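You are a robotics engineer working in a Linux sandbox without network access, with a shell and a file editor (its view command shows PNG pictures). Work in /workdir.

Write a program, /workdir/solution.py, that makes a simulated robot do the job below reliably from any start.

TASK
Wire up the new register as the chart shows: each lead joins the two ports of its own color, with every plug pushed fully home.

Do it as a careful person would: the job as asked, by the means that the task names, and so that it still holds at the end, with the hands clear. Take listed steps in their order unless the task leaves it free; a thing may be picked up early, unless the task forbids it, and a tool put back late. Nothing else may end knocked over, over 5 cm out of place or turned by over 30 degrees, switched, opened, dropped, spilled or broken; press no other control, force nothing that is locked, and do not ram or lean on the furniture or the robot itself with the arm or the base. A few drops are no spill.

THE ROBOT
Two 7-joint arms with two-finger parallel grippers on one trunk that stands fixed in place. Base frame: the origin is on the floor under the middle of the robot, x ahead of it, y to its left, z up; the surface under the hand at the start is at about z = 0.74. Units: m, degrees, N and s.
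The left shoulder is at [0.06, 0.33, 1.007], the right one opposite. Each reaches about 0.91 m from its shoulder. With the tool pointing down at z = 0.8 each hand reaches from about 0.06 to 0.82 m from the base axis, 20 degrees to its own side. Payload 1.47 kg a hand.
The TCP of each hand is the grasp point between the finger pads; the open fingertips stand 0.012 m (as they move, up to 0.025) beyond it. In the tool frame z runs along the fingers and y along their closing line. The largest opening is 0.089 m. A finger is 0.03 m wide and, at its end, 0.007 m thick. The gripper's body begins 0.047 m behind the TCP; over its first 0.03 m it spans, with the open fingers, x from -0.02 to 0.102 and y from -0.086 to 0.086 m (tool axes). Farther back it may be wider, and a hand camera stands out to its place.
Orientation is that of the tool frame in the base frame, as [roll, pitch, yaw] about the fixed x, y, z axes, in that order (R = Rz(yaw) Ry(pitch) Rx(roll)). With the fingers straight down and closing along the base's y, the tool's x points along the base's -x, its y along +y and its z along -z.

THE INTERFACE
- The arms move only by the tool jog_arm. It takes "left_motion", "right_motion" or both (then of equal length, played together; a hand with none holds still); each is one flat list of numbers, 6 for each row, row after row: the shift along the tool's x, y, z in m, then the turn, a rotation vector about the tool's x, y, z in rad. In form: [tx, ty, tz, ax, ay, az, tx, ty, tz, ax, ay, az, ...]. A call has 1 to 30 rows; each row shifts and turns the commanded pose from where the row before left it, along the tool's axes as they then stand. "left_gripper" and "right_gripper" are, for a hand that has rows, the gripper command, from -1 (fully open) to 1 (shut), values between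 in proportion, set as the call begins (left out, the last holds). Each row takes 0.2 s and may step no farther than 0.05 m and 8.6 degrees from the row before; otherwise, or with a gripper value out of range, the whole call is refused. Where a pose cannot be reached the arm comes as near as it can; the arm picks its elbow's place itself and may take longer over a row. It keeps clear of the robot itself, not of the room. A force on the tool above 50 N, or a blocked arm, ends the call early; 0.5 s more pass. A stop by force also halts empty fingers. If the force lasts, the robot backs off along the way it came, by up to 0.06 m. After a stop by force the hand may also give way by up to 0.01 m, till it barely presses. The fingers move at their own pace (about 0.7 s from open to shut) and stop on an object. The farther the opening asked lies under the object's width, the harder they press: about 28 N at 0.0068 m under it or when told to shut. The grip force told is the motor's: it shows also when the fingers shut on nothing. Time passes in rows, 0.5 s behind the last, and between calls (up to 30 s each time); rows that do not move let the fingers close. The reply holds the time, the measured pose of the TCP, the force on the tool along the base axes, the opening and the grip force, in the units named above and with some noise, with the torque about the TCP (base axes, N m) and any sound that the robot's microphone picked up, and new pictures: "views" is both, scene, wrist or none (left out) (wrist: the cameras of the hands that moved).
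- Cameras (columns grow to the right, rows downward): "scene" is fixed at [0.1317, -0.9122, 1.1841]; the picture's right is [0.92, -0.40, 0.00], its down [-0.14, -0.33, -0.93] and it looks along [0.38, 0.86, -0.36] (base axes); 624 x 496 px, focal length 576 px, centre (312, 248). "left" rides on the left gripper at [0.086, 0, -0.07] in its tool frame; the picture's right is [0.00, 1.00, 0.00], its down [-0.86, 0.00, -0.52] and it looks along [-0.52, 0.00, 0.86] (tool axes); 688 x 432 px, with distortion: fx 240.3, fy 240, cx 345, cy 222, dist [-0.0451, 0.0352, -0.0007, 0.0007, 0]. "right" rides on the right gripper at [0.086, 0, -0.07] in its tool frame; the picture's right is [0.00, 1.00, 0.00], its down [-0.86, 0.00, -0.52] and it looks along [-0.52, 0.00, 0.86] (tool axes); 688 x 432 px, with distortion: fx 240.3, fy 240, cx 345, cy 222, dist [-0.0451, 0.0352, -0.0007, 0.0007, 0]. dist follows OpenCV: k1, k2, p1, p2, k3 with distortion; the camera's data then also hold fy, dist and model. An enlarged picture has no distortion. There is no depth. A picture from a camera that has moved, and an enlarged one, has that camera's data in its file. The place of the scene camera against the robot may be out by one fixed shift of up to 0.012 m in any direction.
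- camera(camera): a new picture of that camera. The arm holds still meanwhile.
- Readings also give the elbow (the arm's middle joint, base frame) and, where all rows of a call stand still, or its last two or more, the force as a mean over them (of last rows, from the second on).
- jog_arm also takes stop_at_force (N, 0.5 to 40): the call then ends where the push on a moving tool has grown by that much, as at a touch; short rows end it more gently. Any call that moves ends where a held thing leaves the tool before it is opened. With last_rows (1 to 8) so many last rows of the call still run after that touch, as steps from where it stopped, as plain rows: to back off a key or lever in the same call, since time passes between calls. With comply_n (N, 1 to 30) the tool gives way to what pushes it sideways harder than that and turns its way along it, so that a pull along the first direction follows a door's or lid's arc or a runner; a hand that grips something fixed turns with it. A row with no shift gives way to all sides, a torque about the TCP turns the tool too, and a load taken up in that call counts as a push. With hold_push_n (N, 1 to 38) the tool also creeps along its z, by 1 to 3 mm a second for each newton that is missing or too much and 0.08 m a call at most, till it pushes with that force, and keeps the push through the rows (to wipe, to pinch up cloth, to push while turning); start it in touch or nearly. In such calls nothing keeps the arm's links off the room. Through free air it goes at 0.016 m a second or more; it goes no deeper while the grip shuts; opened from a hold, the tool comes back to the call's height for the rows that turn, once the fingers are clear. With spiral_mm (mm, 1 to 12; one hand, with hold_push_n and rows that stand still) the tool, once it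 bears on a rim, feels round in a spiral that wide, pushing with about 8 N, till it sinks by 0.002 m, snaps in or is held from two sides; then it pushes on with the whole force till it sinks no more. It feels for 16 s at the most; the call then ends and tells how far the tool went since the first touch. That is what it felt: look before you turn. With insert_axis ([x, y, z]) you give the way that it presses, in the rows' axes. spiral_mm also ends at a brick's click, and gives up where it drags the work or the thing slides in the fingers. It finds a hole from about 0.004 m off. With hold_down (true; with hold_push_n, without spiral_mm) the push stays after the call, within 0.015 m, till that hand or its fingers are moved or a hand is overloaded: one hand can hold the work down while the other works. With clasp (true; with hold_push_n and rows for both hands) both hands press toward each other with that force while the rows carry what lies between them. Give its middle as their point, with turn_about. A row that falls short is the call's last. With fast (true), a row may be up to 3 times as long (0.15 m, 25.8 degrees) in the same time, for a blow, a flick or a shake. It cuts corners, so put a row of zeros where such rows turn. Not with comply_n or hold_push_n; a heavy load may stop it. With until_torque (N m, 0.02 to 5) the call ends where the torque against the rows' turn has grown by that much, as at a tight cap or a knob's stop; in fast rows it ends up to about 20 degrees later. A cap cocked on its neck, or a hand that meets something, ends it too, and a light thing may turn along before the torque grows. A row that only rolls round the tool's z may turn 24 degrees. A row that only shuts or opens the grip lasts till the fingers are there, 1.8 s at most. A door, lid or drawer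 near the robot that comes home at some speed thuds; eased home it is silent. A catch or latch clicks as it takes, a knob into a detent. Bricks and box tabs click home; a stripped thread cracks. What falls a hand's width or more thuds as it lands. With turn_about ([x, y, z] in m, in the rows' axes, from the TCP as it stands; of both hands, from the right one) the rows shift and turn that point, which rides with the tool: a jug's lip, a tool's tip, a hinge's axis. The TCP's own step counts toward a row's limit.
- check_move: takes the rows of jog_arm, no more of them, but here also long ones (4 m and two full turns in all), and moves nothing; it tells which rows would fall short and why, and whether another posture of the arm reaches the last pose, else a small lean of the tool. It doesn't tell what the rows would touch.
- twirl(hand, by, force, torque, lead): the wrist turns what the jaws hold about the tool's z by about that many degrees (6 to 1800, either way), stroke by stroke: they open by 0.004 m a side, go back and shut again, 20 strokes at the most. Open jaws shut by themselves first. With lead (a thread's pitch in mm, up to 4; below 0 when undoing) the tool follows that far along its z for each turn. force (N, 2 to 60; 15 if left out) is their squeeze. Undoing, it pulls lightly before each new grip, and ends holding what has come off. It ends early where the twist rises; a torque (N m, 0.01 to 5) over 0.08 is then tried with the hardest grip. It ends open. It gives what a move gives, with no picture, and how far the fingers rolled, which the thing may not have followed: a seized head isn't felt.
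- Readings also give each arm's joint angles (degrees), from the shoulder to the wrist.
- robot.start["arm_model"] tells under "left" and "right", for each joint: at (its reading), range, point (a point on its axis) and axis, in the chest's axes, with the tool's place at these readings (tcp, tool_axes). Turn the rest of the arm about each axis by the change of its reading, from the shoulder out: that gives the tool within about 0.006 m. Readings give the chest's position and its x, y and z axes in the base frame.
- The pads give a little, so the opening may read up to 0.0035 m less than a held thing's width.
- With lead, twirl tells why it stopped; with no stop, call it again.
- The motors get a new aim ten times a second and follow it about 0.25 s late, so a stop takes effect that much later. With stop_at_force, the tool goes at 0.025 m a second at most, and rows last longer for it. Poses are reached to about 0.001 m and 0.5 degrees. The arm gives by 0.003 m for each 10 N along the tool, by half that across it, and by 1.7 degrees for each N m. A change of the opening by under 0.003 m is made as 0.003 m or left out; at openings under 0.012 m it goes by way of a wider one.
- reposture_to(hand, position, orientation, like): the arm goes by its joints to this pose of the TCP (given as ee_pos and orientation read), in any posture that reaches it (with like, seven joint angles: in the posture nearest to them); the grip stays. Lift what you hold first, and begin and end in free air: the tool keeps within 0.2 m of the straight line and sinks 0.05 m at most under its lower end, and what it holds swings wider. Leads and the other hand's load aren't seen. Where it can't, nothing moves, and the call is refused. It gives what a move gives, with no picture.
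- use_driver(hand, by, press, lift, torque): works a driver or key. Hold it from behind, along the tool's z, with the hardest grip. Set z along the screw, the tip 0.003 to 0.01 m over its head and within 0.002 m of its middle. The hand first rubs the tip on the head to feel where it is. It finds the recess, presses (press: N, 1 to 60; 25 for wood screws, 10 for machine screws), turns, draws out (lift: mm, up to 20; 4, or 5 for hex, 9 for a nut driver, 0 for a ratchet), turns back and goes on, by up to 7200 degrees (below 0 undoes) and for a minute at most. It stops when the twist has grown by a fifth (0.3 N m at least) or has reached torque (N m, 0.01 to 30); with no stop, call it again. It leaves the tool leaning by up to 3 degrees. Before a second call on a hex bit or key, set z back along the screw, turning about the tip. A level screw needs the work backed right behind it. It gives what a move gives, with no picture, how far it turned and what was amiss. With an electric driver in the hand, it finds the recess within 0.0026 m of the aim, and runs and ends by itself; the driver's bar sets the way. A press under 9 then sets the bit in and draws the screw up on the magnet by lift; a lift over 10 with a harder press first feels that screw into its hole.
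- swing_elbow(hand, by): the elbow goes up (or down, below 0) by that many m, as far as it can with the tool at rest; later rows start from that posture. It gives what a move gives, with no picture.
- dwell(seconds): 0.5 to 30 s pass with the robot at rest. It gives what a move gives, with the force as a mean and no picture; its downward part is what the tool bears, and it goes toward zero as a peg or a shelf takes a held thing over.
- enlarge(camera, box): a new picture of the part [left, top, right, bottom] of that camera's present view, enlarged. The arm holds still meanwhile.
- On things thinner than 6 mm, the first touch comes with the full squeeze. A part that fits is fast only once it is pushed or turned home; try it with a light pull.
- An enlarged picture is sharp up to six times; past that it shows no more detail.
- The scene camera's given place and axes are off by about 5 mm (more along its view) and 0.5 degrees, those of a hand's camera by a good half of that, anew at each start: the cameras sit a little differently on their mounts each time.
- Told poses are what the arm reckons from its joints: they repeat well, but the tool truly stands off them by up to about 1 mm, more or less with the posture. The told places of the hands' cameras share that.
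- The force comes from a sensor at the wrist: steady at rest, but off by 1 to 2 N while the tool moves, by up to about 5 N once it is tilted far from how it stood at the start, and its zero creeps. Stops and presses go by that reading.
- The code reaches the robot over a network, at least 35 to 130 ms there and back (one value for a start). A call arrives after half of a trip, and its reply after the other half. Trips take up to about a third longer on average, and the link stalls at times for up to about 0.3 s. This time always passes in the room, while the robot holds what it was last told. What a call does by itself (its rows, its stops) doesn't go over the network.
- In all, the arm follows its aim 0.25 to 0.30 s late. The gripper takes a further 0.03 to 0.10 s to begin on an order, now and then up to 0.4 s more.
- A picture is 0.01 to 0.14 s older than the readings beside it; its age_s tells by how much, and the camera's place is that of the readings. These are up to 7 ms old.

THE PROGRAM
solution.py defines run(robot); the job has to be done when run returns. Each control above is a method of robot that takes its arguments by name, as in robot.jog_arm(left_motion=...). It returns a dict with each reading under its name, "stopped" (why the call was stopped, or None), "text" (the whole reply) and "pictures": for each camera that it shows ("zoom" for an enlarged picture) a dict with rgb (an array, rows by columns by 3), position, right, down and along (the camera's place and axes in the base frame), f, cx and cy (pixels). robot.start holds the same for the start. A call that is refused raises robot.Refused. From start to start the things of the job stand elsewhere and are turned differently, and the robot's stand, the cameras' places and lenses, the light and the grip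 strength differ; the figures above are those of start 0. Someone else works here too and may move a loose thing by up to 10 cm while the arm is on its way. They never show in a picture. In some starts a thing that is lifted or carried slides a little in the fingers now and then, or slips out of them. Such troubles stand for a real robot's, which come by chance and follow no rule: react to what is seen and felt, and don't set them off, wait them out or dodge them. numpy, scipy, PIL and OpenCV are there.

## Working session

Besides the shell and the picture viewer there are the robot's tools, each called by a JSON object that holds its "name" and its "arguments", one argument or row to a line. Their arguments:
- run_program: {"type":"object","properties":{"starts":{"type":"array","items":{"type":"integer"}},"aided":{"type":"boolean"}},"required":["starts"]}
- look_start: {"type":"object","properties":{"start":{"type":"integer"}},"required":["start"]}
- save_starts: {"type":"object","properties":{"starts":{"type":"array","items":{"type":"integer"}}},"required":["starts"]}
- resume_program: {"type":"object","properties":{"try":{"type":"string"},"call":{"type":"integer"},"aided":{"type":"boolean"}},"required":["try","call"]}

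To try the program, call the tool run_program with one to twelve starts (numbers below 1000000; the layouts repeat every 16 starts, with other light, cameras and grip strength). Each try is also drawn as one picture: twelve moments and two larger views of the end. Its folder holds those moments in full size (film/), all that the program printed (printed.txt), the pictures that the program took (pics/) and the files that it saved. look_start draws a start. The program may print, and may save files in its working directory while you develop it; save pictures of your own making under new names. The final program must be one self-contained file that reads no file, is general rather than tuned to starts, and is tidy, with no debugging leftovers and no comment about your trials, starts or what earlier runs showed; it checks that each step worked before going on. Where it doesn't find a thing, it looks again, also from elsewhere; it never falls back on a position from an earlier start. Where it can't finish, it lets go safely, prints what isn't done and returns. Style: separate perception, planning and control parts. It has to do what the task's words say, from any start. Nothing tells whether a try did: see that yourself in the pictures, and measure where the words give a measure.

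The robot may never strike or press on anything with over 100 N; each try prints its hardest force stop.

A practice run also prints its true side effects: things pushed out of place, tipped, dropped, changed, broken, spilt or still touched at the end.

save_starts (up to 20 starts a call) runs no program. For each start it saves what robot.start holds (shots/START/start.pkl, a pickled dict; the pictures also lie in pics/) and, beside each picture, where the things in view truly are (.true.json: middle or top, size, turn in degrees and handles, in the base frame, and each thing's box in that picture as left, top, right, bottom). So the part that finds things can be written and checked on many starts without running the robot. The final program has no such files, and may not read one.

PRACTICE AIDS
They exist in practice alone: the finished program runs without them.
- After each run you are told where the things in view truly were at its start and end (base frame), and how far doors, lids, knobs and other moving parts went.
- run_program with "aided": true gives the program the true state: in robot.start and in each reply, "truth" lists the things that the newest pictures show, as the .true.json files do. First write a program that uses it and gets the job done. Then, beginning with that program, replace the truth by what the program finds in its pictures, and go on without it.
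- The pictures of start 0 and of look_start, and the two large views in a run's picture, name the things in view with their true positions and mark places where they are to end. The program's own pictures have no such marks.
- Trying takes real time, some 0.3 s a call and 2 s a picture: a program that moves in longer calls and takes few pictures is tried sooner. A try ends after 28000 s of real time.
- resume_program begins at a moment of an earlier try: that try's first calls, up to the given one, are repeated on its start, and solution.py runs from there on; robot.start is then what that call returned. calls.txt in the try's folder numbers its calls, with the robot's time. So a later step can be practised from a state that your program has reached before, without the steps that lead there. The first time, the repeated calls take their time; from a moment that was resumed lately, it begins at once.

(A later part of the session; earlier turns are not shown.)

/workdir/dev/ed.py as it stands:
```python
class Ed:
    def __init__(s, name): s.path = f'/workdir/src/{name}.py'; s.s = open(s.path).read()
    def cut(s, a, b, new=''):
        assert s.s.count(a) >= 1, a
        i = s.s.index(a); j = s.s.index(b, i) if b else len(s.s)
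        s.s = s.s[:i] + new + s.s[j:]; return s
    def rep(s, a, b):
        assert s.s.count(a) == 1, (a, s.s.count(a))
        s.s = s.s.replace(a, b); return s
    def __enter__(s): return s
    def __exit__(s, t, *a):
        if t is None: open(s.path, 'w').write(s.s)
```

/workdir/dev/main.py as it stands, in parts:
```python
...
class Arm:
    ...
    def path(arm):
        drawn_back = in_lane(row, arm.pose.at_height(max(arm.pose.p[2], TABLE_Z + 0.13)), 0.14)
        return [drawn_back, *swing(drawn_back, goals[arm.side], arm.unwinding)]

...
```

View /tmp/a.png

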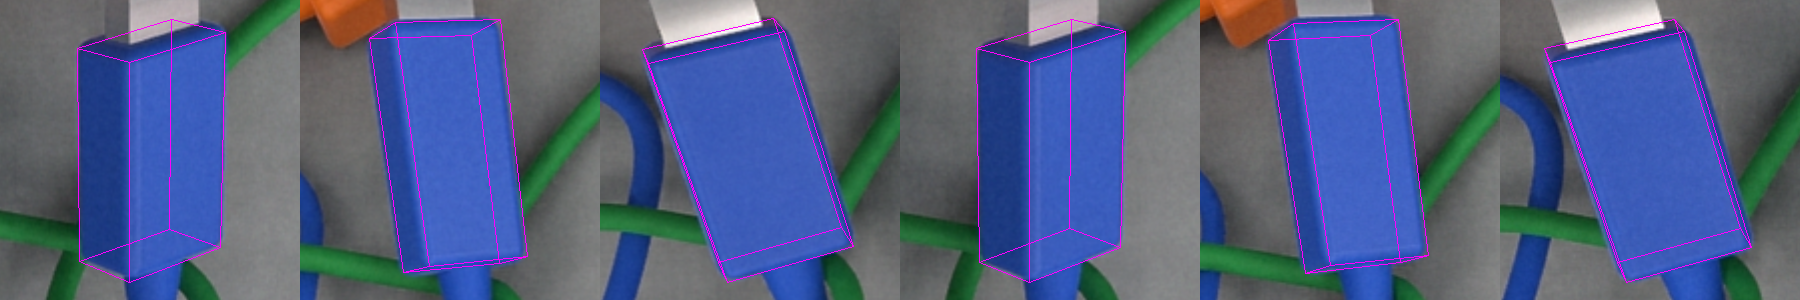

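```bash
cd /workdir && ls && ls runs | tail -5 && cat dev/res.py && cat /tmp/np3.py && cat dev/build.sh && wc -l src/*.py
```

```text
dev
old
pics
runs
shots
solution.py
src
start0
074_start1020
074_start1021
074_start1022
074_start1023
075_start1021
"""res.py run:call:rounds ... [extra.py] : builds solution.py so that it goes on from those calls of earlier tries."""
import sys, pickle, base64, subprocess, numpy as np
st = pickle.load(open('/workdir/shots/0/start.pkl', 'rb'))
st = {k: v for k, v in st.items() if k not in ('text', 'truth')}
st['pictures'] = {c: {k: v for k, v in p.items() if k != 'rgb'} for c, p in st['pictures'].items()}
B, extra = {}, ''
for a in sys.argv[1:]:
    if a.endswith('.py'): extra += open(a).read(); continue
    run, call, rounds = a.split(':'); run = run.replace('_', '_start')
    D = pickle.load(open(f'/workdir/runs/{run}/dump.pkl', 'rb'))
    S = [d for k, n, d in D if k == 'survey'][0]
    filled = [d for k, n, d in D if k == 'loose_plugs' and n <= int(call) + 3][-1]['filled']
    B[run.split('start')[1]] = S, filled, ([d for k, n, d in D if k == 'easy'] or [{}])[0], int(rounds)
blob = base64.b64encode(pickle.dumps((B, st))).decode()
open('/tmp/resume.py', 'w').write(f'''
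import base64, os, re
def _resume(robot):
    global MOST_JOBS
    B, st = pickle.loads(base64.b64decode("{blob}"))
    S, filled, easy, MOST_JOBS = B[re.search(r'start(\\d+)', os.getcwd()).group(1)]
    for p in st['pictures'].values(): p['rgb'] = np.zeros((432, 688, 3), 'u1')
    now, robot.start = robot.start, st
    arms = Arms(robot); arms.readings = robot.dwell(seconds=0.5)
    for c, m in arms.arm.items(): m.mount, m.gains = np.r_[S['cal'][c][0], 0][:4], S['cal'][c][1]; m.easy_posture = easy.get(c)
    row = Pose(*S['row']); ports = [Port(c, Pose(p, R), f, 22.0) for (c, p, R), f in zip(S['ports'], filled)]
    _DUMP.append(('survey', 0, S)); _DUMP.append(('easy', 0, easy))
    return arms, row, ports
def _run(robot):
    arms, row, ports = _resume(robot)
    wire_up(arms, row, ports)
    print('open ports', [p.colour for p in ports if not p.filled])
''' + extra)
subprocess.run(['/workdir/dev/build.sh', '/tmp/resume.py'])
def _run(robot):
    getcwd, os.getcwd = os.getcwd, lambda: 'start237'
    arms, row, ports = _resume(robot); os.getcwd = getcwd
    for side, arm in arms.arm.items(): arm.mount, arm.gains = (np.array(v) for v in _CAL[side])
    _DUMP[0][2]['cal'] = {c: (m.mount, m.gains) for c, m in arms.arm.items()}
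    tables = look_over_table(arms, row, ports, OVERVIEWS[0])
    for p in ports: p.filled = holds_plug(tables, p)
    P = Planner(row, ports, functools.partial(arms.can_do, row)); P.strays = {'blue': 0.2, 'orange': 0.1}; P.elusive = {'blue'}
    plug_all_in(arms, row, ports, P)
    print('open ports', [p.colour for p in ports if not p.filled])
# left (np.float64(0.00027306632099988025), np.float64(0.1747752108213025)) 0.8821138211382112
# right (np.float64(0.000653642050388407), np.float64(0.18069084213811756)) 0.9634146341463414
_CAL = {'left': ([0.002445882592686822, -0.004498404393257718, -0.002749784286538889, -0.29839140485171384], [1.0559139784946237, 0.9859437751004015, 0.9627450980392156]), 'right': ([0.0005757923116246566, 0.0006631466744772268, -0.004093081715277463, -0.12685314020305202], [1.0559006211180124, 0.9770114942528736, 0.9714285714285714])}
#!/bin/bash
# build.sh [clean] [extra file]
cd /workdir
if [ "$1" = clean ]; then cat src/*.py > solution.py; else cat src/*.py dev/debug.py $1 > solution.py; fi
python -c "import solution" && rm -rf __pycache__ && wc -l solution.py
   216 src/00_head.py
   145 src/10_camera.py
   143 src/20_ports.py
   437 src/30_plugs.py
   751 src/40_plan.py
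   644 src/50_control.py
  2336 total
```

```bash
cd /workdir && diff -ru old/src_v19 src | head -500
```

```text
diff -ru old/src_v19/00_head.py src/00_head.py
--- old/src_v19/00_head.py	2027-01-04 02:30:20.039909443 +0000
+++ src/00_head.py	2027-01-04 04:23:25.274637709 +0000
@@ -20,7 +20,7 @@
 
 import cv2
 import numpy as np
-from scipy import ndimage
+from scipy import ndimage, optimize
 from scipy.spatial.transform import Rotation
 
 # ----------------------------------------------------------------------------
@@ -195,6 +195,7 @@
     cable: np.ndarray = None
     is_hidden: bool = False
     pitch: float = None         # how far its nose dips, if that is settled
+    is_aloft: bool = False      # other leads hold it off the table, and its pose was found from several views
 
     @property
     def section(self):
@@ -207,5 +208,9 @@
     """A step did not work; the plug is laid down and the table is looked at anew."""
 
 
+class NotThere(Setback):
+    """A closer look does not show a plug or its cable where the overview put it."""
+
+
 class LiesOtherwise(Setback):
     """The fingers feel that a plug lies on its side where it was taken to lie flat, or the other way round."""
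diff -ru old/src_v19/30_plugs.py src/30_plugs.py
--- old/src_v19/30_plugs.py	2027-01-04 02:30:20.041038777 +0000
+++ src/30_plugs.py	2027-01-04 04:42:34.278822656 +0000
@@ -327,6 +327,65 @@
     return plugs
 
 
+def silhouette(view, colour):
+    """How many pixels each pixel lies inside the things of this colour; below zero, outside."""
+    own = colour_masks(view.rgb, np.median(view.rgb))[colour] > 0.9
+    return ndimage.gaussian_filter(ndimage.distance_transform_edt(own) - ndimage.distance_transform_edt(~own), 1)
+
+
+def body_middle(views, silhouettes, near):
+    """The middle of the plug's body that these views show nearest to a place, or None."""
+    middles = []
+    for view, inside in zip(views, silhouettes):
+        labels, count = ndimage.label(inside > 1.1 * CABLE * view.focal[0] / view.depth(near))
+        if not count:
+            return None
+        blobs = np.array(ndimage.center_of_mass(inside, labels, range(1, count + 1)))[:, ::-1]
+        middles.append(blobs[np.argmin(np.linalg.norm(blobs - view.project(near), axis=1))])
+    return optimize.least_squares(lambda p: np.ravel([view.project(p) for view in views]) - np.ravel(middles), near).x
+
+
+def fit_body(views, silhouettes, shape, middle):
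+    """The pose of the body that has these silhouettes, whichever end is its tip's, and the misfit (0 to 1)."""
+    corners = body_corners((shape.width, shape.height), BODY_ROUNDING)
+
+    def place(values):
+        return Pose(middle + 0.0003 * values[:3], turn("xyz", values[3:6]))
+
+    def misses(values):
+        pose, depths = place(values), []
+        for view, inside in zip(views, silhouettes):
+            pixels = view.project(pose.apply(corners))
+            hull = pixels[cv2.convexHull(pixels.astype(np.float32), returnPoints=False).ravel()]
+            ways = np.cumsum(np.linalg.norm(hull - np.roll(hull, 1, axis=0), axis=1))
+            rim = [np.interp(np.linspace(0, ways[-1], 60), ways, column, period=ways[-1]) for column in hull.T[::-1]]
+            depths += [ndimage.map_coordinates(inside, rim, order=1) * view.depth(pose.p) / view.focal[0]]
+        return (np.ravel(depths) - BODY_ROUNDING) / 0.0004 - np.tanh(values[6])
+
+    fits = [optimize.least_squares(misses, [0, 0, 0, *angles, 0], loss="cauchy", max_nfev=20)
+            for angles in itertools.product((20, 70, 110, 160), (-30, 30), (0, 45, 90, 135))]
+    best = optimize.least_squares(misses, min(fits, key=lambda fit: fit.cost).x, loss="cauchy")
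+    return place(best.x), np.mean(np.abs(best.fun) > 1)
+
+
+def find_plug_aloft(views, plug):
+    """The plug as several views show it, if it is held off the table; otherwise None."""
+    silhouettes = [silhouette(view, plug.colour) for view in views]
+    middle = body_middle(views, silhouettes, plug.pose.p)
+    if middle is None:
+        return None
+    pose, misfit = fit_body(views, silhouettes, SHAPES[plug.colour], middle)
+
+    def collar_shade(trial):
+        collar = trial.apply(grid(-HALF_BODY - np.linspace(0.2, 1, 9) * COLLAR, [0]))
+        return sum(sample(colour_shade(view, plug.colour), view.project(collar)).sum() for view in views)
+
+    pose = max(pose, Pose(pose.p, pose.R @ turn("z", 180)), key=collar_shade)
+    quarters = max(range(4), key=lambda count: pose.rolled(90 * count).R[2, 2])
+    aloft = replace(plug, pose=pose.rolled(90 * quarters), on_side=quarters % 2 == 1, is_hidden=False, is_aloft=True)
+    return aloft if misfit < 0.35 and pose.p[2] - aloft.section[1] / 2 > TABLE_Z + 0.002 else None
+
+
 def holds_plug(tables, port):
     """Whether the nearest view shows a plug of the port's colour in it."""
     table = nearest_table(tables, port.pose.p)
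diff -ru old/src_v19/40_plan.py src/40_plan.py
--- old/src_v19/40_plan.py	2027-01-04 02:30:20.041256635 +0000
+++ src/40_plan.py	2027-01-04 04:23:25.278855477 +0000
@@ -28,6 +28,12 @@
     return camera_pose(place, row.yaw + 180, -16)
 
 
+def poses_round(row, place):
+    """Three poses from which a hand sees this place from different sides."""
+    places = [place * (1, 1, 0) + (x, y, TABLE_Z + 0.27) for x, y in ((0.04, 0.09), (-0.07, 0), (0.04, -0.09))]
+    return [in_lane(row, camera_pose(place, row.yaw + 180, -16)) for place in places]
+
+
 def parking_pose(side):
     return Pose(SHOULDERS[side] + (0.26, 0.17 * OUTWARD[side], 0), turn("z", 180) @ DOWN)
 
@@ -424,6 +430,17 @@
             yield replace(grip, cost=grip.cost + cost)
 
 
+def usable_aloft(row, plug, grips):
+    """The grips, raised to a plug that is held off the table, as far as the hand has room for them."""
+    for grip in grips:
+        level = replace(grip, spot=Pose((TABLE_Z + plug.section[1] / 2) * Z), spare=1.6 * SPARE_OPENING, rise=-0.002)
+        tool = grip.spot @ level.spot.inverse() @ level.tool
+        rise = tool.p[2] - resting_on_table(tool, level.opening, 0).p[2]
+        raised = replace(level, spot=grip.spot, rise=max(rise, grip.rise), cost=0.2 + 0.02 * grip.tilt)
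+        if rise > -0.007 and has_room(row, raised):
+            yield raised
+
+
 # ----------------------------------------------------------------------------
 # Planning: places
 # ----------------------------------------------------------------------------
@@ -602,6 +619,7 @@
         self.row, self.ports, self.is_possible = row, ports, is_possible
         self.jobs_tried, self.failed = 0, []
         self.on_their_sides = {}  # by colour, the place of a plug that was felt to lie on its side
+        self.elusive = set()  # the colours of plugs that were not where the overview put them
         self.strays = {}  # for each stray lead's colour, how far to the side of the robot it first lay
         self.detours, self.setbacks_in_a_row = Counter(), Counter()
 
@@ -612,6 +630,10 @@
         job = replace(job, plug=replace(job.plug, table=None))
         if setback:
             self.failed.append(job)
+        elif job.ends_in_port:
+            self.elusive.discard(colour)
+        if isinstance(setback, NotThere) and not SHAPES[colour].is_round:
+            self.elusive.add(colour)
         if isinstance(setback, LiesOtherwise):
             self.on_their_sides[colour] = None if job.plug.on_side else job.plug.pose.p
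         elif setback or not job.ends_in_port:
@@ -636,7 +658,7 @@
     def grips(self, plug, grips):
         """The usable grips, each of which costs more the more often it has failed."""
         return [replace(grip, cost=grip.cost + 1.2 * sum(old.grip.is_near(grip) for old in self.failed) ** 1.5)
-                for grip in usable(self.row, plug, grips)]
+                for grip in (usable_aloft if plug.is_aloft else usable)(self.row, plug, grips)]
 
     def inserting_options(self, plug, port):
         reach = SECOND_TOW if any(map(self.is_begun, self.strays)) else FIRST_TOW
@@ -694,14 +716,14 @@
         cost += min(100 * covered_length(plug), 1)
         return cost + (20 + 8 * depth - 3 * (depth < 0.06) if self.is_begun(plug.colour) else -3 * depth)
 
-    def options(self, plug, plugs, tables):
+    def options(self, plug, plugs, tables, aloft):
         plug.on_side = self.is_on_side(plug)
         port = self.port_for(plug)
         if plug.is_hidden and not is_over_table(self.row, plug.pose.ahead(0.03).p):
             options = self.hauling_options(plug, port)
         else:
-            options = [*self.moving_options(plug, port, tables), *self.inserting_options(plug, port),
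-                       *self.passing_options(plug, port)]
+            options = [*self.moving_options(plug, port, tables), *self.inserting_options(aloft or plug, port),
+                       *self.passing_options(aloft or plug, port)]
         order_cost = self.order_cost(plug, port, plugs)
         return [(order_cost + cost, jobs) for cost, jobs in options]
 
@@ -721,9 +743,9 @@
                 return entry
         return None
 
-    def choose(self, plugs, tables):
-        """The next job, or None."""
+    def choose(self, plugs, tables, aloft):
+        """The next job, or None. `aloft` gives, for some of the plugs, how they are held off the table."""
         for plug in plugs:
             if not self.is_begun(plug.colour) and lies_astray(self.row, plug, self.ports):
                 self.strays.setdefault(plug.colour, abs(plug.pose.p[1]))
-        return self.cheapest(option for plug in plugs for option in self.options(plug, plugs, tables))
+        return self.cheapest(option for plug in plugs for option in self.options(plug, plugs, tables, aloft.get(plug)))
diff -ru old/src_v19/50_control.py src/50_control.py
--- old/src_v19/50_control.py	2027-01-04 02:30:20.041094293 +0000
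+++ src/50_control.py	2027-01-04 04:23:25.280379897 +0000
@@ -206,6 +206,17 @@
     return look_over_table(arms, row, ports, OVERVIEWS[overview])
 
 
+def look_round_plug(arms, row, plug):
+    """Looks at a plug from three sides. Returns it as seen if it is held off the table, otherwise None."""
+    arm, views = arms.arm["left" if plug.pose.p[1] > 0 else "right"], []
+    idle = other_side(arm.side)
+    for pose in poses_round(row, plug.pose.p):
+        arms.follow({arm.side: [pose], idle: [parking_pose(idle)]})
+        views.append(arm.view(arm.enlarged(plug.pose.p + grid((-0.06, 0.06), (-0.06, 0.06), 0.01))))
+    go_to_overview(arms, row)
+    return find_plug_aloft(views, plug)
+
+
 def look_at_grip(arm, row, ports, job):
     """The job, with its plug and its grip as the hand that hovers over them sees them."""
     plug, grip = job.plug, job.grip
@@ -221,7 +232,7 @@
                 start = seen.pose.at_height(TABLE_Z + plug.section[1] / 2)
                 return replace(job, plug=replace(seen, on_side=plug.on_side), start=start,
                                grip=replace(grip, spot=start @ job.start.inverse() @ grip.spot))
-    raise Setback("it is no longer where it lay")
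+    raise NotThere("it is not where it seemed to lie")
 
 
 def home_in(arm, row, ports, job):
@@ -295,7 +306,8 @@
     """Brings the open fingers down to either side of what they are to grip."""
     over_cables = replace(grip, rise=max(grip.rise, CABLE + 0.0005)).tool
     landing = over_cables.moved(grip.slide)
-    arm.follow([landing.at_height(arm.pose.p[2]), landing.moved(0.035 * Z)], grip.opening)
+    above = landing.moved(0.035 * unit(Z - landing.R[2, 1] * landing.R[:, 1]))  # in the plane between the fingers
+    arm.follow([above.at_height(arm.pose.p[2]), above], grip.opening)
     if grip.entry and not (arm.feel_along([landing], TOUCH) and arm.feel_along([over_cables], SNAG)):
         raise Setback("the fingers were held back")
     if not arm.feel_along([grip.tool], TOUCH) and not grip.is_on_cable:
@@ -507,7 +519,8 @@
 def do_job(arms, row, ports, tables, job):
     arm = arms.arm[job.side]
     hover(arms, row, job)
-    job = home_in(arm, row, ports, job)
+    if not job.plug.is_aloft:
+        job = home_in(arm, row, ports, job)
     try:
         held = take_hold(arm, job)
     except (Setback, arms.robot.Refused):
@@ -562,7 +575,9 @@
         tables = take_stock(arms, row, ports, fruitless)
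         if all(port.filled for port in ports) or planner.jobs_tried == MOST_JOBS:
             break
-        job = planner.choose(loose_plugs(tables, ports), tables)
+        plugs = loose_plugs(tables, ports)
+        aloft = {plug: look_round_plug(arms, row, plug) for plug in plugs if plug.colour in planner.elusive}
+        job = planner.choose(plugs, tables, aloft)
         fruitless = 0 if job else fruitless + 1
         if job:
             try:
```

```bash
cd /workdir && python dev/res.py 062_237:221:3 /tmp/np3.py && cat dev/debug.py | head -120
```

```text
2458 solution.py


# ======================= DEBUG WRAPPER (development only) =======================
import pickle, time, traceback
def LOG(*a):
    with open('log.txt', 'a') as f: print(*a, file=f)
def _r(v, n=1, k=1): return np.round(np.asarray(v, float) * k, n).tolist()
def _ps(p): return 'None' if p is None else f"{_r(p.p, 1, 1000)} {_r(Rotation.from_matrix(p.R).as_euler('xyz', degrees=True))}"
class _Robot:
    def __init__(s, r): s.r, s.start, s.Refused, s.n, s.clock = r, r.start, r.Refused, 0, 0
    def __getattr__(s, name):
        def call(**kw):
            t0 = time.time()
            try: out = getattr(s.r, name)(**kw)
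            except s.r.Refused as e:
                LOG('   REFUSED', name, e); raise
            s.n += 1; s.clock = out.get('clock', s.clock); s.truth = out.get('truth')
            opts = {k: (round(v, 3) if isinstance(v, float) else v) for k, v in kw.items() if 'motion' not in k}
            if name == 'check_move': LOG(f'   #{s.n} check', out['text'][:170].replace('\n', ' | '), f'{time.time()-t0:.1f}s')
            elif name in ('camera', 'enlarge'): LOG(f'   #{s.n} {name}', opts, [p['rgb'].shape for p in out['pictures'].values()])
            else:
                sides = [c for c in SIDES if c + '_motion' in kw or kw.get('hand') == c] or list(SIDES)
                rows = len(kw.get(sides[0] + '_motion', [])) // 6
                LOG(f'   #{s.n} t{s.clock} {name[:3]}{rows}', *(f"{c[0].upper()} {_r(out[c+'_ee_pos'],1,1000)} {_r(out[c+'_orientation'])} F{_r(out[c+'_wrist_force'])} w{out[c+'_gripper_width']*1000:.1f}" + (f" q{_r(out[c+'_joint angles'],0)}" if rows != 1 else '') for c in sides), opts or '', out.get('heard', ''), out['stopped'] or '')
            return out
        return call
_DUMP = []
def _trace(name, show, dump=None):
    f = globals()[name]
    def g(*a, **k):
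        t0 = time.process_time()
        try: out = f(*a, **k)
        except Setback as e:
            LOG(f'{name}: SETBACK {e}'); raise
        LOG(f'{name}:', show(out, *a), f'({time.process_time()-t0:.1f}s)')
        if dump: _DUMP.append(('easy' if name == 'look_over_table' else name, _R.n, dump(out, *a))); pickle.dump(_DUMP, open('dump.pkl', 'wb'))
        return out
    globals()[name] = g
def _pp(p): return (p.pose.p, p.pose.R)
def _pl(p): return f"{p.colour}{_r(p.pose.p[:2],0,1000)}h{p.pose.yaw:.0f}{'SIDE' if p.on_side else ''}{'HIDDEN' if p.is_hidden else ''}"
def _job(j): return 'None' if j is None else f"{j.side} {_pl(j.plug)} {'CABLE' if j.grip.is_on_cable else 'body'}{_r(j.grip.spot.p[:2],0,1000)}{' ENDS' if j.grip.is_square else ''} s{j.grip.skew:.0f} t{j.grip.tilt:.0f}{' rev' if j.grip.is_reversed else ''} e{j.grip.entry*1000:.0f} c{j.grip.cost:.2f} -> {type(j).__name__} {_r(j.target.p[:2],0,1000)}h{j.target.yaw:.0f} turns {j.reaching_turn:.0f} {j.carrying_turn:.0f} cost {j.cost:.2f}"
_trace('camera_mount', lambda o, *a: (_r(o[0][:3], 1, 1000), _r(o[0][3], 2), _r(o[1], 2)))
_trace('survey', lambda o, a: None if o is None else (_ps(o[1]), [(p.colour, _r(p.pose.p[:2], 1, 1000)) for p in o[0]]),
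       lambda o, a: dict(row=(o[1].p, o[1].R), ports=[(p.colour, *_pp(p)) for p in o[0]], cal={c: (m.mount, m.gains) for c, m in a.arm.items()}))
_trace('loose_plugs', lambda o, t, ports: ' '.join(map(_pl, o)) + ' filled ' + ' '.join(f'{p.colour[0]}{int(p.filled)}{int(holds_plug(t, p))}' for p in ports if p.filled or holds_plug(t, p)),
       lambda o, t, ports: dict(filled=[p.filled for p in ports], plugs=[(p.colour, *_pp(p), p.on_side, p.cable) for p in o]))
choose_job = Planner.choose; _trace('choose_job', lambda o, *a: _job(o)); Planner.choose = choose_job
_trace('look_at_grip', lambda o, arm, row, ports, j: _pl(o.plug) + f' obs {obstruction(o.plug, o.grip):.2f} moved ' + _ps(j.grip.spot.inverse() @ o.grip.spot))
_trace('take_hold', lambda o, arm, j: f'entry {j.grip.entry*1000:.0f} w {arm.width} z {arm.pose.p[2]} ' + _ps(o))
_trace('measure_held_plug', lambda o, v, c, e, k: _ps(o and e.inverse() @ o), lambda o, v, c, e, k: dict(colour=c, expected=(e.p, e.R), out=o and (o.p, o.R)))
_trace('measure_port', lambda o, v, p, g: _ps(o and p.pose.inverse() @ o) + ' at ' + _ps(o), lambda o, v, p, g: dict(colour=p.colour, port=_pp(p), out=o and (o.p, o.R)))
_trace('push_home', lambda o, arm, port, held, *a: f'{o} {port.colour} tip {_r(tip_in_port(arm, port, held)[0], 1, 1000)}')
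_trace('look_over_table', lambda o, *a: '', lambda o, arms, *a: {c: m.easy_posture for c, m in arms.arm.items()})
_trace('do_job', lambda o, *a: 'OK')
_run = run
def run(robot):
    global _R
    _R = _Robot(robot)
    try: _run(_R)
    except Exception:
        LOG(traceback.format_exc()); print(traceback.format_exc()[-600:])
    print('clock', _R.clock, 'calls', _R.n)
_look_held = look_at_held_plug
def _true(colour, p):
    T = [t for t in (_R.truth or []) if 'plug' in t['name'] and colour in t['name']]
    return sorted(T, key=lambda t: np.linalg.norm(np.array(t['centre']) - p))[:1]
def look_at_held_plug(arm, plug, held, *places):
    out = _look_held(arm, plug, held, *places); colour = plug.colour
    LOG('held_truth:', [(t['centre'], t['tilt'], t['foot_top_z']) for t in _true(colour, (arm.pose @ held).p)])
    return out
_press = press_to_bottom
def press_to_bottom(arm, port, rest):
    x = arm.pose.p[0]; out = _press(arm, port, rest)
    LOG(f'press_to_bottom: {out} {port.colour} {arm.side} res {port.resistance:.0f} moved {1000*(arm.pose.p[0]-x):.1f}')
    return out
_trace('press_again', lambda o, arms, row, j: f'{j.port.colour} {j.port.is_pressed}')
_picture = Arm.picture
def _picture_truth(arm):
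    out = _picture(arm)
    if _R.truth:
        with open('truth.txt', 'a') as f: print(_R.n, arm.side, [(t['name'].split()[0], t['centre'], t['yaw'], t['tilt']) for t in _R.truth if 'plug' in t['name']], file=f)
    return out
Arm.picture = _picture_truth
_trace('fit_body', lambda o, *a: f'{_ps(o[0])} miss {o[1]:.2f}')
_trace('find_plug_aloft', lambda o, v, p: (f'{_ps(o.pose)} side {o.on_side}' if o else 'None') + ' truth ' + str(_LT[-1:]), lambda o, v, p: dict(colour=p.colour, pose=_pp(p)))
_LT = []
_enl = Arm.enlarged
def _enl_truth(arm, points):
    out = _enl(arm, points); c = points.reshape(-1, 3).mean(0)
    _LT.extend((t['name'], t['centre'], t['yaw'], t['tilt']) for t in _true('', c))
    return out
Arm.enlarged = _enl_truth
```

{"name": "resume_program", "arguments": {
  "try": "074_start1021",
  "call": 257,
  "aided": true
}}

```text
start 1021: the program ran to its end; ended at 734 s after 94 calls; force stops 0; side effects: none; picture: runs/076_start1021/film.png
truly, at the start (base frame, m): white lead middle [0.395, 0.21, 0.743]; white plug middle [0.351, 0.047, 0.746], turned 171.0 degrees; white plug middle [0.398, 0.094, 0.746], turned 171.0 degrees; blue lead middle [0.41, -0.247, 0.744]; blue plug middle [0.477, -0.094, 0.746], turned -31.0 degrees; blue plug middle [0.489, -0.159, 0.746], turned -30.0 degrees; red lead middle [0.327, 0.306, 0.743]; red plug middle [0.31, 0.138, 0.745], turned 180.0 degrees; red plug middle [0.349, 0.192, 0.745], turned 180.0 degrees; green lead middle [0.426, -0.174, 0.743]; green plug middle [0.351, -0.024, 0.745], turned 21.0 degrees; green plug middle [0.407, -0.059, 0.745], turned 22.0 degrees; orange lead middle [0.437, 0.188, 0.743]; orange plug middle [0.429, 0.02, 0.747], turned -156.0 degrees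; orange plug middle [0.443, 0.085, 0.747], turned -156.0 degrees; yellow lead middle [0.262, -0.241, 0.743]
truly, at the end (base frame, m): white lead middle [0.419, 0.317, 0.75]; white plug middle [0.534, 0.425, 0.776], turned -90.0 degrees; white plug middle [0.403, 0.154, 0.746], turned 170.0 degrees; blue lead middle [0.454, 0.167, 0.762]; blue plug middle [0.533, 0.334, 0.776], turned -88.0 degrees; blue plug middle [0.533, 0.066, 0.776], turned -89.0 degrees; red lead middle [0.382, 0.285, 0.747]; red plug middle [0.308, 0.138, 0.745], turned -173.0 degrees; red plug middle [0.533, 0.218, 0.776], turned -90.0 degrees; green lead middle [0.478, -0.01, 0.761]; green plug middle [0.371, 0.153, 0.752], turned -152.0 degrees; green plug middle [0.533, -0.204, 0.776], turned -92.0 degrees; orange lead middle [0.358, -0.258, 0.751]; orange plug middle [0.535, -0.315, 0.776], turned -90.0 degrees; orange plug middle [0.405, -0.125, 0.747], turned -16.0 degrees; yellow lead middle [0.353, -0.305, 0.749]
blue lead: it is not where it seemed to lie; looking again.
open ports ['white', 'yellow', 'orange', 'green', 'red']
clock 734.2 calls 94
```

```bash
cd /workdir && grep -v "^   #" runs/076*/log.txt | cut -c1-330
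```

```text
look_over_table:  (1.0s)
look_over_table:  (0.9s)
loose_plugs: red[308.0, 138.0]h-87 green[352.0, 160.0]h93 blue[373.0, -14.0]h6 orange[413.0, 14.0]h-66 orange[429.0, 181.0]h62 yellow[288.0, -80.0]h95SIDE white[395.0, 157.0]h-110 filled w11 g11 y11 r11 b11 (2.1s)
fit_body: [375.5, 2.3, 768.9] [28.0, -10.4, 7.0] miss 0.46 (3.2s)
find_plug_aloft: None truth [('blue plug', [0.376, 0.003, 0.769], -78.0, 100)] (3.5s)
choose_job: left blue[373.0, -14.0]h6 body[368.0, -15.0] s0 t5 e0 c0.71 -> Insertion [534.0, 67.0]h0 turns -174 -6 cost 0.17 (1.7s)
look_at_grip: SETBACK it is not where it seemed to lie
do_job: SETBACK it is not where it seemed to lie
look_over_table:  (0.8s)
loose_plugs: red[308.0, 138.0]h-87 green[352.0, 159.0]h93 blue[372.0, -15.0]h6 orange[413.0, 13.0]h-66 orange[417.0, 138.0]h-98 yellow[289.0, -80.0]h95SIDE white[395.0, 157.0]h-111 filled w11 g11 y11 r11 b11 (1.8s)
fit_body: [375.5, 2.3, 768.7] [28.1, -10.4, 7.1] miss 0.27 (3.7s)
find_plug_aloft: [375.5, 2.3, 768.7] [28.1, -10.4, 7.1] side False truth [('blue plug', [0.376, 0.003, 0.769], -78.0, 100)] (4.1s)
choose_job: right blue[375.0, 2.0]h7 body[371.0, 2.0] s0 t5 e0 c0.30 -> Insertion [534.0, 67.0]h0 turns 185 -7 cost 0.18 (1.8s)
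measure_held_plug: [-0.5, 0.3, 0.8] [-0.0, 3.0, -0.0] (0.5s)
held_truth: [([0.376, 0.001, 0.767], 100, [0.754, 0.781])]
take_hold: entry 0 w 0.0181 z 0.7836 [-5.0, 0.0, 19.9] [180.0, -5.0, 180.0] (0.5s)
measure_held_plug: [-0.1, 0.1, 0.7] [0.0, 2.6, -0.0] (0.5s)
held_truth: [([0.496, 0.067, 0.775], 89, [0.769, 0.781])]
measure_port: [1.9, -0.5, 0.0] [0.0, 0.0, 0.0] at [551.4, 66.2, 775.7] [0.0, 0.0, 0.0] (0.1s)
press_to_bottom: True blue right res 15 moved -0.2
push_home: 14.901758251871376 blue tip [6.8, -0.2, 0.2] (0.1s)
do_job: OK (1.4s)
look_over_table:  (0.9s)
loose_plugs: red[308.0, 138.0]h-87 green[370.0, 152.0]h145 orange[413.0, 15.0]h-64SIDE orange[414.0, 149.0]h-118 yellow[289.0, -79.0]h95SIDE white[402.0, 153.0]h-100 filled w11 g11 y11 r11 b11 b11 (1.5s)
choose_job: right orange[413.0, 15.0]h-64 body[411.0, 19.0] s0 t5 e0 c0.37 -> Tow [534.0, -317.0]h0 turns 116 64 cost 0.13 (1.7s)
look_at_grip: orange[413.0, 13.0]h-63 obs 0.00 moved [2.0, -0.4, -1.5] [0.0, 0.0, 0.3] (0.5s)
measure_held_plug: [0.4, 0.1, 0.1] [0.0, -0.4, -0.0] (0.4s)
held_truth: [([0.413, 0.012, 0.747], 90, [0.74, 0.754])]
take_hold: entry 0 w 0.017 z 0.7663 [-4.3, 0.0, 19.7] [180.0, -5.0, 180.0] (0.5s)
measure_held_plug: [-0.0, 0.4, 0.1] [0.0, -0.2, 0.0] (0.6s)
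held_truth: [([0.496, -0.316, 0.776], 90, [0.768, 0.783])]
measure_port: [1.0, 2.0, 0.0] [0.0, 0.0, 0.0] at [550.8, -314.7, 775.7] [0.0, 0.0, 0.0] (0.1s)
press_to_bottom: True orange right res 15 moved 0.1
push_home: 14.500714531019495 orange tip [12.7, 0.3, -0.4] (0.1s)
do_job: OK (2.0s)
look_over_table:  (0.8s)
```

```bash
cd /workdir && cat dev/al.py; python dev/al.py 076_1021:0
```

```text
"""al.py run:index ... : the three views of a plug aloft"""
import sys; sys.path.insert(0,'/workdir/dev')
from lib import *
def cases(run):
    D=dump(run); S=[d for k,n,d in D if k=='survey'][0]; log=open(f'/workdir/runs/{run}/log.txt').read()
    Z_=[(int(a),b) for a,b in re.findall(r"#(\d+) enlarge \{'camera': '(\w+)'",log)]; tr=re.findall('find_plug_aloft.* truth (.*)',log)
    for (k,n,d),t in zip([x for x in D if x[0]=='find_plug_aloft'],tr):
        yield [View(pic(run,m),*S['cal'][c]) for m,c in Z_ if m<=n][-3:], Plug(d['colour'],Pose(*d['pose'])), t
if __name__=='__main__':
    ims=[]
    for a in sys.argv[1:]:
        run,*ii=a.split(':'); C=list(cases(run.replace('_','_start')))
        for i in map(int,ii) if ii else range(len(C)):
            views,plug,t=C[i]; got=[]; fb=fit_body
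            main.fit_body=lambda *a:(got.append(fb(*a)),got[-1])[1]
            t0=time.time(); out=find_plug_aloft(views,plug)
            pose=out.pose.rolled(90*out.on_side) if out else got[0][0] if got else plug.pose
            print(run,i,bool(out),(pose.p*1000).round(1),Rotation.from_matrix(pose.R).as_euler('xyz',degrees=True).round(),got and round(got[0][1],2),t[:60],f'{time.time()-t0:.1f}s')
            for v in views:
                im=np.ascontiguousarray(np.clip(v.rgb*135/np.median(v.rgb),0,255).astype('u1')); c=v.project(pose.p); k=2.0
                im=cv2.warpAffine(im,np.float32([[k,0,150-k*c[0]],[0,k,150-k*c[1]]]),(300,300))
                f=lambda P:((P-c)*k+150).round().astype(np.int32)
                s=SHAPES[plug.colour]; cs=f(v.project(pose.apply(body_corners((s.width,s.height),0.0006))))
                for x,y in itertools.combinations(range(8),2):
                    if bin(x^y).count('1')==1: cv2.line(im,tuple(cs[x]),tuple(cs[y]),(255,0,255),1)
                ims.append(im)
    sheet(ims,6 if len(ims)>3 else 3)
076_1021 0 False [375.5   2.3 768.9] [ 28. -10.   7.] 0.46 [('blue plug', [0.376, 0.003, 0.769], -78.0, 100)] (3.5s) 4.5s
```

View /tmp/a.png

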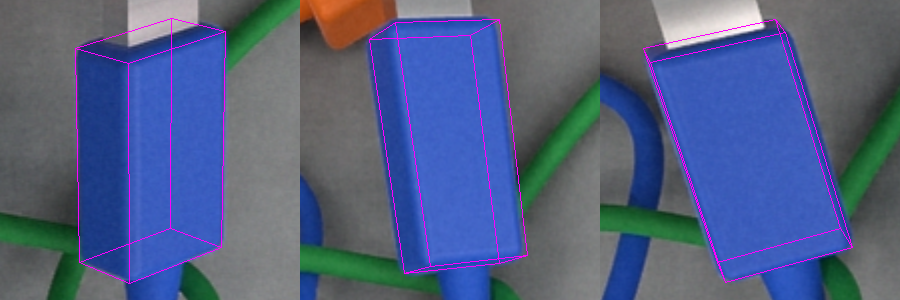

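```bash
cd /workdir && python - <<'E'
import sys; sys.path.insert(0,'dev')
from ed import Ed
with Ed('30_plugs') as e:
    e.rep("np.mean(np.abs(best.fun) > 1)", "np.mean(np.abs(best.fun) > 2)")
    e.rep("misfit < 0.35", "misfit < 0.3")
E
python dev/al.py 075_1021 076_1021
```

```text
075_1021 0 True [375.2   2.3 768.4] [ 28. -10.   7.] 0.15 [('blue plug', [0.376, 0.003, 0.769], -78.0, 100)] (2.3s) 4.4s
075_1021 1 True [375.4   2.4 768.8] [ 28. -10.   7.] 0.15 [('blue plug', [0.376, 0.003, 0.769], -78.0, 100)] (2.2s) 4.2s
075_1021 2 True [375.3   2.7 768.5] [ 28. -10.   7.] 0.17 [('blue plug', [0.376, 0.003, 0.769], -78.0, 100)] (1.8s) 4.4s
076_1021 0 True [375.5   2.3 768.9] [ 28. -10.   7.] 0.16 [('blue plug', [0.376, 0.003, 0.769], -78.0, 100)] (3.5s) 3.7s
076_1021 1 True [375.5   2.3 768.7] [ 28. -10.   7.] 0.18 [('blue plug', [0.376, 0.003, 0.769], -78.0, 100)] (4.1s) 3.6s
```

```bash
cd /workdir && sed -n 195,420p src/50_control.py
```

```text
def take_stock(arms, row, ports, overview):
    """Maps the table. A port whose plug shows neither in this overview nor in the next counts as empty again."""
    tables = look_over_table(arms, row, ports, OVERVIEWS[overview])
    doubtful = [port for port in ports if port.filled and not holds_plug(tables, port)]
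    if not doubtful:
        return tables
    tables = look_over_table(arms, row, ports, OVERVIEWS[(overview + 1) % len(OVERVIEWS)])
    for port in doubtful:
        port.filled = holds_plug(tables, port)
    return look_over_table(arms, row, ports, OVERVIEWS[overview])


def look_round_plug(arms, row, plug):
    """Looks at a plug from three sides. Returns it as seen if it is held off the table, otherwise None."""
    arm, views = arms.arm["left" if plug.pose.p[1] > 0 else "right"], []
    idle = other_side(arm.side)
    for pose in poses_round(row, plug.pose.p):
        arms.follow({arm.side: [pose], idle: [parking_pose(idle)]})
        views.append(arm.view(arm.enlarged(plug.pose.p + grid((-0.06, 0.06), (-0.06, 0.06), 0.01))))
    go_to_overview(arms, row)
    return find_plug_aloft(views, plug)


def look_at_grip(arm, row, ports, job):
    """The job, with its plug and its grip as the hand that hovers over them sees them."""
    plug, grip = job.plug, job.grip
    table = TableMap(arm.view(arm.enlarged(grip.spot.apply(grid((-0.075, 0.10), (-0.05, 0.05))))), row, ports)
    if grip.is_on_cable:
        shift = piece_shift(table, plug.colour, grip.piece)
        if shift is not None:
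            return replace(job, plug=replace(plug, table=table), start=job.start.moved(shift),
                           grip=replace(grip, spot=grip.spot.moved(shift), piece=grip.piece + shift))
    else:
        for seen in sorted(find_plugs([table], plug.colour, 2), key=lambda seen: seen.pose.gap_to(plug.pose)):
            if np.all(np.less(seen.pose.gap_to(plug.pose), (0.02, 25))):
                start = seen.pose.at_height(TABLE_Z + plug.section[1] / 2)
                return replace(job, plug=replace(seen, on_side=plug.on_side), start=start,
                               grip=replace(grip, spot=start @ job.start.inverse() @ grip.spot))
    raise NotThere("it is not where it seemed to lie")


def home_in(arm, row, ports, job):
    """Looks and shifts till the hand is right over the grip, and checks that the fingers have room."""
    for _ in range(3):
        aim, job = job.grip.spot, look_at_grip(arm, row, ports, job)
        grip, in_the_way = best_entry(row.ahead(0.003), job.plug, job.grip)
        if abs(aim.local(grip.spot.p)[1]) > 0.007 and has_room(row, grip):
            arm.follow([grip.tool.moved(HOVER * Z)])
            continue
        if in_the_way > min(2 + 1.5 * grip.cost, BLOCKED - 1):
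            break
        if not (grip.is_on_cable or grip.is_square) and is_hemmed_in(job.plug, grip):
            grip.rise = max(grip.rise, CABLE + 0.0005)
            grip.spare = 0.005 if isinstance(job, Insertion) else grip.spare
        return replace(job, grip=grip)
    raise Setback("there is no room for the fingers")


def look_at_held_plug(arm, plug, held, *places):
    """A view of the plug in the fingers and of these places, and the plug's pose in the tool's frame or None."""
    expected = arm.pose @ held
    round_the_plug = expected.ahead(-0.003).apply(body_corners((0.02, 0.014), -0.009))
    view = arm.view(arm.enlarged(np.vstack([round_the_plug, *places])))
    seen = measure_held_plug(view, plug.colour, expected, plug.pitch)
    return view, seen and arm.pose.inverse() @ seen


def look_at_port(arm, port, plug, held):
    """Measures the port, if need be from beside where it was expected. Returns the held plug as seen, or None."""
    for across in (0, 0.01, -0.01):
        guess = replace(port, pose=port.pose.moved(across * port.pose.R[:, 1]))
        if across:
            arm.feel_along([guess.seat.ahead(-STAND_OFF) @ held.inverse()], TOUCH)
        view, seen = look_at_held_plug(arm, plug, held, guess.pose.p + 0.02 * Z)
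        pose = measure_port(view, guess, SHAPES[port.colour].width)
        if pose:
            port.pose = pose
            break
    return seen


# ----------------------------------------------------------------------------
# Control: picking up, laying down and plugging in
# ----------------------------------------------------------------------------

TOUCH = 4.0             # ends a descent
SNAG = 6.0              # ends a carry
TUG = 12.0              # ends a tow
RIM_PUSH = 15.0         # a plug that has not begun to slide in by then stands on the rim
HARDEST_PUSH = 40.0
EXTRA_PUSH = 4.0        # over that which made a plug snap in
HARDEST_PRESS = 32.0    # on a plug that has snapped in
WIDTH_TOLERANCE = 0.0006
LARGEST_ROLL = 22       # of the hand at a grip; beyond it the upper finger misses the plug
YIELDING = 0.00012      # sideways in each step of a push, in m per N
AIMS = 0.001 * np.array([(0, 1.2), (0, 3), (0, -1.5), (1.3, 1.2), (-1.3, 1.2), (0, -4)])  # across and up
GIVE = np.array([0.0004, 0.00025, 0.00025])  # of the arm, in m per N: along a push and across it


def hover(arms, row, job):
    """Brings the hand over the grip, while the other hand makes way."""
    arm, idle = arms.arm[job.side], other_side(job.side)
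    path = job.approach_path(row, arm.pose)
    arms.follow({job.side: path, idle: [parking_pose(idle)]}, {job.side: job.grip.opening})
    if arm.pose.gap_to(path[-1])[0] > 0.01:
        raise Setback("the hand did not get over it")


def reach_down(arm, grip):
    """Brings the open fingers down to either side of what they are to grip."""
    over_cables = replace(grip, rise=max(grip.rise, CABLE + 0.0005)).tool
    landing = over_cables.moved(grip.slide)
    above = landing.moved(0.035 * unit(Z - landing.R[2, 1] * landing.R[:, 1]))  # in the plane between the fingers
    arm.follow([above.at_height(arm.pose.p[2]), above], grip.opening)
    if grip.entry and not (arm.feel_along([landing], TOUCH) and arm.feel_along([over_cables], SNAG)):
        raise Setback("the fingers were held back")
    if not arm.feel_along([grip.tool], TOUCH) and not grip.is_on_cable:
        arm.nudge(0.0005 * Z)
    rise = arm.pose.p[2] - replace(grip, rise=0).tool.p[2]
    if rise > 0.002 + (0 if grip.is_on_cable else max(grip.rise, CABLE)):
        raise Setback("a finger came down on something")


def regrip(arm, tool):
    """Opens the fingers a little and shuts them again at this pose, or as near to it as the table lets them."""
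    opening = arm.width + 0.005
    arm.set_opening(opening)
    arm.feel_along([tool.at_height(max(tool.p[2], resting_on_table(tool, opening, 0).p[2]))], SNAG)
    arm.set_opening(0)


def suit_roll(arm, job):
    """Rolls the hand to suit a plug that is felt from corner to corner. A small roll tells which way."""
    (width, height), felt = job.plug.section, arm.width
    about_plug = job.gripped.inverse() @ arm.pose
    roll = np.degrees(np.arctan2(height, width) - np.arccos(min(felt / np.hypot(width, height), 1)))
    regrip(arm, job.gripped.rolled(5) @ about_plug)
    if arm.width > width + WIDTH_TOLERANCE:
        regrip(arm, job.gripped.rolled(np.copysign(min(roll, LARGEST_ROLL), felt - arm.width)) @ about_plug)


def check_grip(arm, job):
    """Checks by the fingers' width what they hold."""
    shape = SHAPES[job.plug.colour]
    if job.ends_in_port and not shape.is_round and abs(arm.width - job.plug.section[1]) < 0.001:
        raise LiesOtherwise("the plug lies flat" if job.plug.on_side else "the plug lies on its side")
    if job.grip.is_on_cable:
        is_held = 0.001 < arm.width < CABLE + 0.002
    elif job.ends_in_port:
        is_held = abs(arm.width - job.grip.width) < (0.001 if job.plug.on_side else WIDTH_TOLERANCE)
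    else:
        is_held = arm.width > shape.height - 0.002
    if not is_held:
        raise Setback("the fingers did not get a clean hold")


def free_nose(arm, job, held):
    """Looks at the gripped plug, and grips it farther back if it stands out too little to go home."""
    for _ in range(2):
        _, seen = look_at_held_plug(arm, job.plug, held)
        if not seen or protrusion(seen) > 0.002:
            break
        regrip(arm, arm.pose.moved((protrusion(seen) - protrusion(held)) * job.gripped.R[:, 0]))
        check_grip(arm, job)
    if job.plug.colour == "white":  # its rear edge shows only against its own shadow, so not once it is lifted
        job.plug.pitch = (held.inverse() @ seen).pitch if seen else 0.0


def take_hold(arm, job):
    """Grips a plug or its cable. Returns the plug's pose in the tool's frame."""
    reach_down(arm, job.grip)
    arm.set_opening(0)
    if job.ends_in_port and not SHAPES[job.plug.colour].is_round and arm.width > job.grip.width + WIDTH_TOLERANCE:
        suit_roll(arm, job)
    check_grip(arm, job)
    if not job.ends_in_port:
        return job.held
    held = Pose((arm.pose.inverse() @ job.gripped).p * (1, 0, 1), job.held.R)
    if isinstance(job, Insertion):
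        free_nose(arm, job, held)
    return held


def check_hold(arm, width):
    if arm.has_lost(width):
        raise Setback("it slipped out of the fingers")


def carry(arm, row, job, held):
    width, start, end = arm.width, arm.pose, job.end_pose(held)
    if arm.feel_along(job.lifting_path(start), SNAG):
        arm.feel_along(job.carrying_path(row, arm.pose, end), TUG if isinstance(job, Tow) else SNAG)
    check_hold(arm, width)
    if arm.pose.gap_to(end)[0] > 0.01:
        raise Setback("it was held back on the way")


def lay_down(arm, shift):
    """Moves what the hand holds aside by this shift and lowers it to the table."""
    arm.feel_along([arm.pose.at_height(max(arm.pose.p[2], TABLE_Z + FINGER_END + HOVER)).moved(shift)], SNAG)
    arm.feel_along([resting_on_table(arm.pose, arm.width + SPARE_OPENING, 0.005)], TOUCH)


def let_go(arm):
    """Opens the fingers, a little for a plug and more for a cable, and draws them straight off."""
    arm.set_opening(max(arm.width + SPARE_OPENING, 0.028 * (arm.width < 2 * CABLE)))
    arm.feel_along([backed_off(arm.pose, 0.035)], 2 * SNAG)


def get_clear(arm, row):
    """Rises till no cable can hang on a finger unfelt. One that does is given slack and stripped off on the table."""
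    for _ in range(4):
        low, rest = in_lane(row, arm.pose), arm.force
        if arm.feel_along([low, low.at_height(TABLE_Z + 0.28)], TOUCH):
            return
        pull = unit((arm.force - rest) * (1, 1, 0) + 1e-6 * row.R[:, 0])
        low = resting_on_table(in_lane(row, low.moved(0.04 * pull)), arm.width, 0.002)
        arm.feel_along([low], 2 * SNAG)
        arm.set_opening(0.05 if arm.width < 0.04 else 0.015)


def withdraw(arm):
    """Lets go of a plug that the other hand holds too, and makes way."""
    let_go(arm)
```

```bash
cd /workdir && ls runs/073_start1011 | head; head -5 runs/073_start1011/calls.txt | cut -c1-300; grep -n -i "force on\|above 50\|blocked\|stop" runs/073_start1011/calls.txt | grep -v stop_at_force | head; cat runs/073_start1011/printed.txt; echo; head -12 runs/074_start1021/printed.txt
```

```text
calls.txt
film
film.png
pics
printed.txt
solution.py
1 1.5 s jog_arm
2 1.5 s enlarge
3 2.1 s enlarge
4 3.9 s jog_arm
5 4.0 s camera
orange lead: the fingers did not get a clean hold; looking again.
All leads are plugged in and pressed home.

blue lead: the fingers did not get a clean hold; looking again.
blue lead: it slipped out of the fingers; looking again.
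blue lead: the plug lies on its side; looking again.
blue lead: the fingers did not get a clean hold; looking again.
blue lead: it is no longer where it lay; looking again.
blue lead: it is no longer where it lay; looking again.
blue lead: it is no longer where it lay; looking again.
blue lead: there is no room for the fingers; looking again.
blue lead: it is no longer where it lay; looking again.
blue lead: it is no longer where it lay; looking again.
blue lead: there is no room for the fingers; looking again.
blue lead: there is no room for the fingers; looking again.
```

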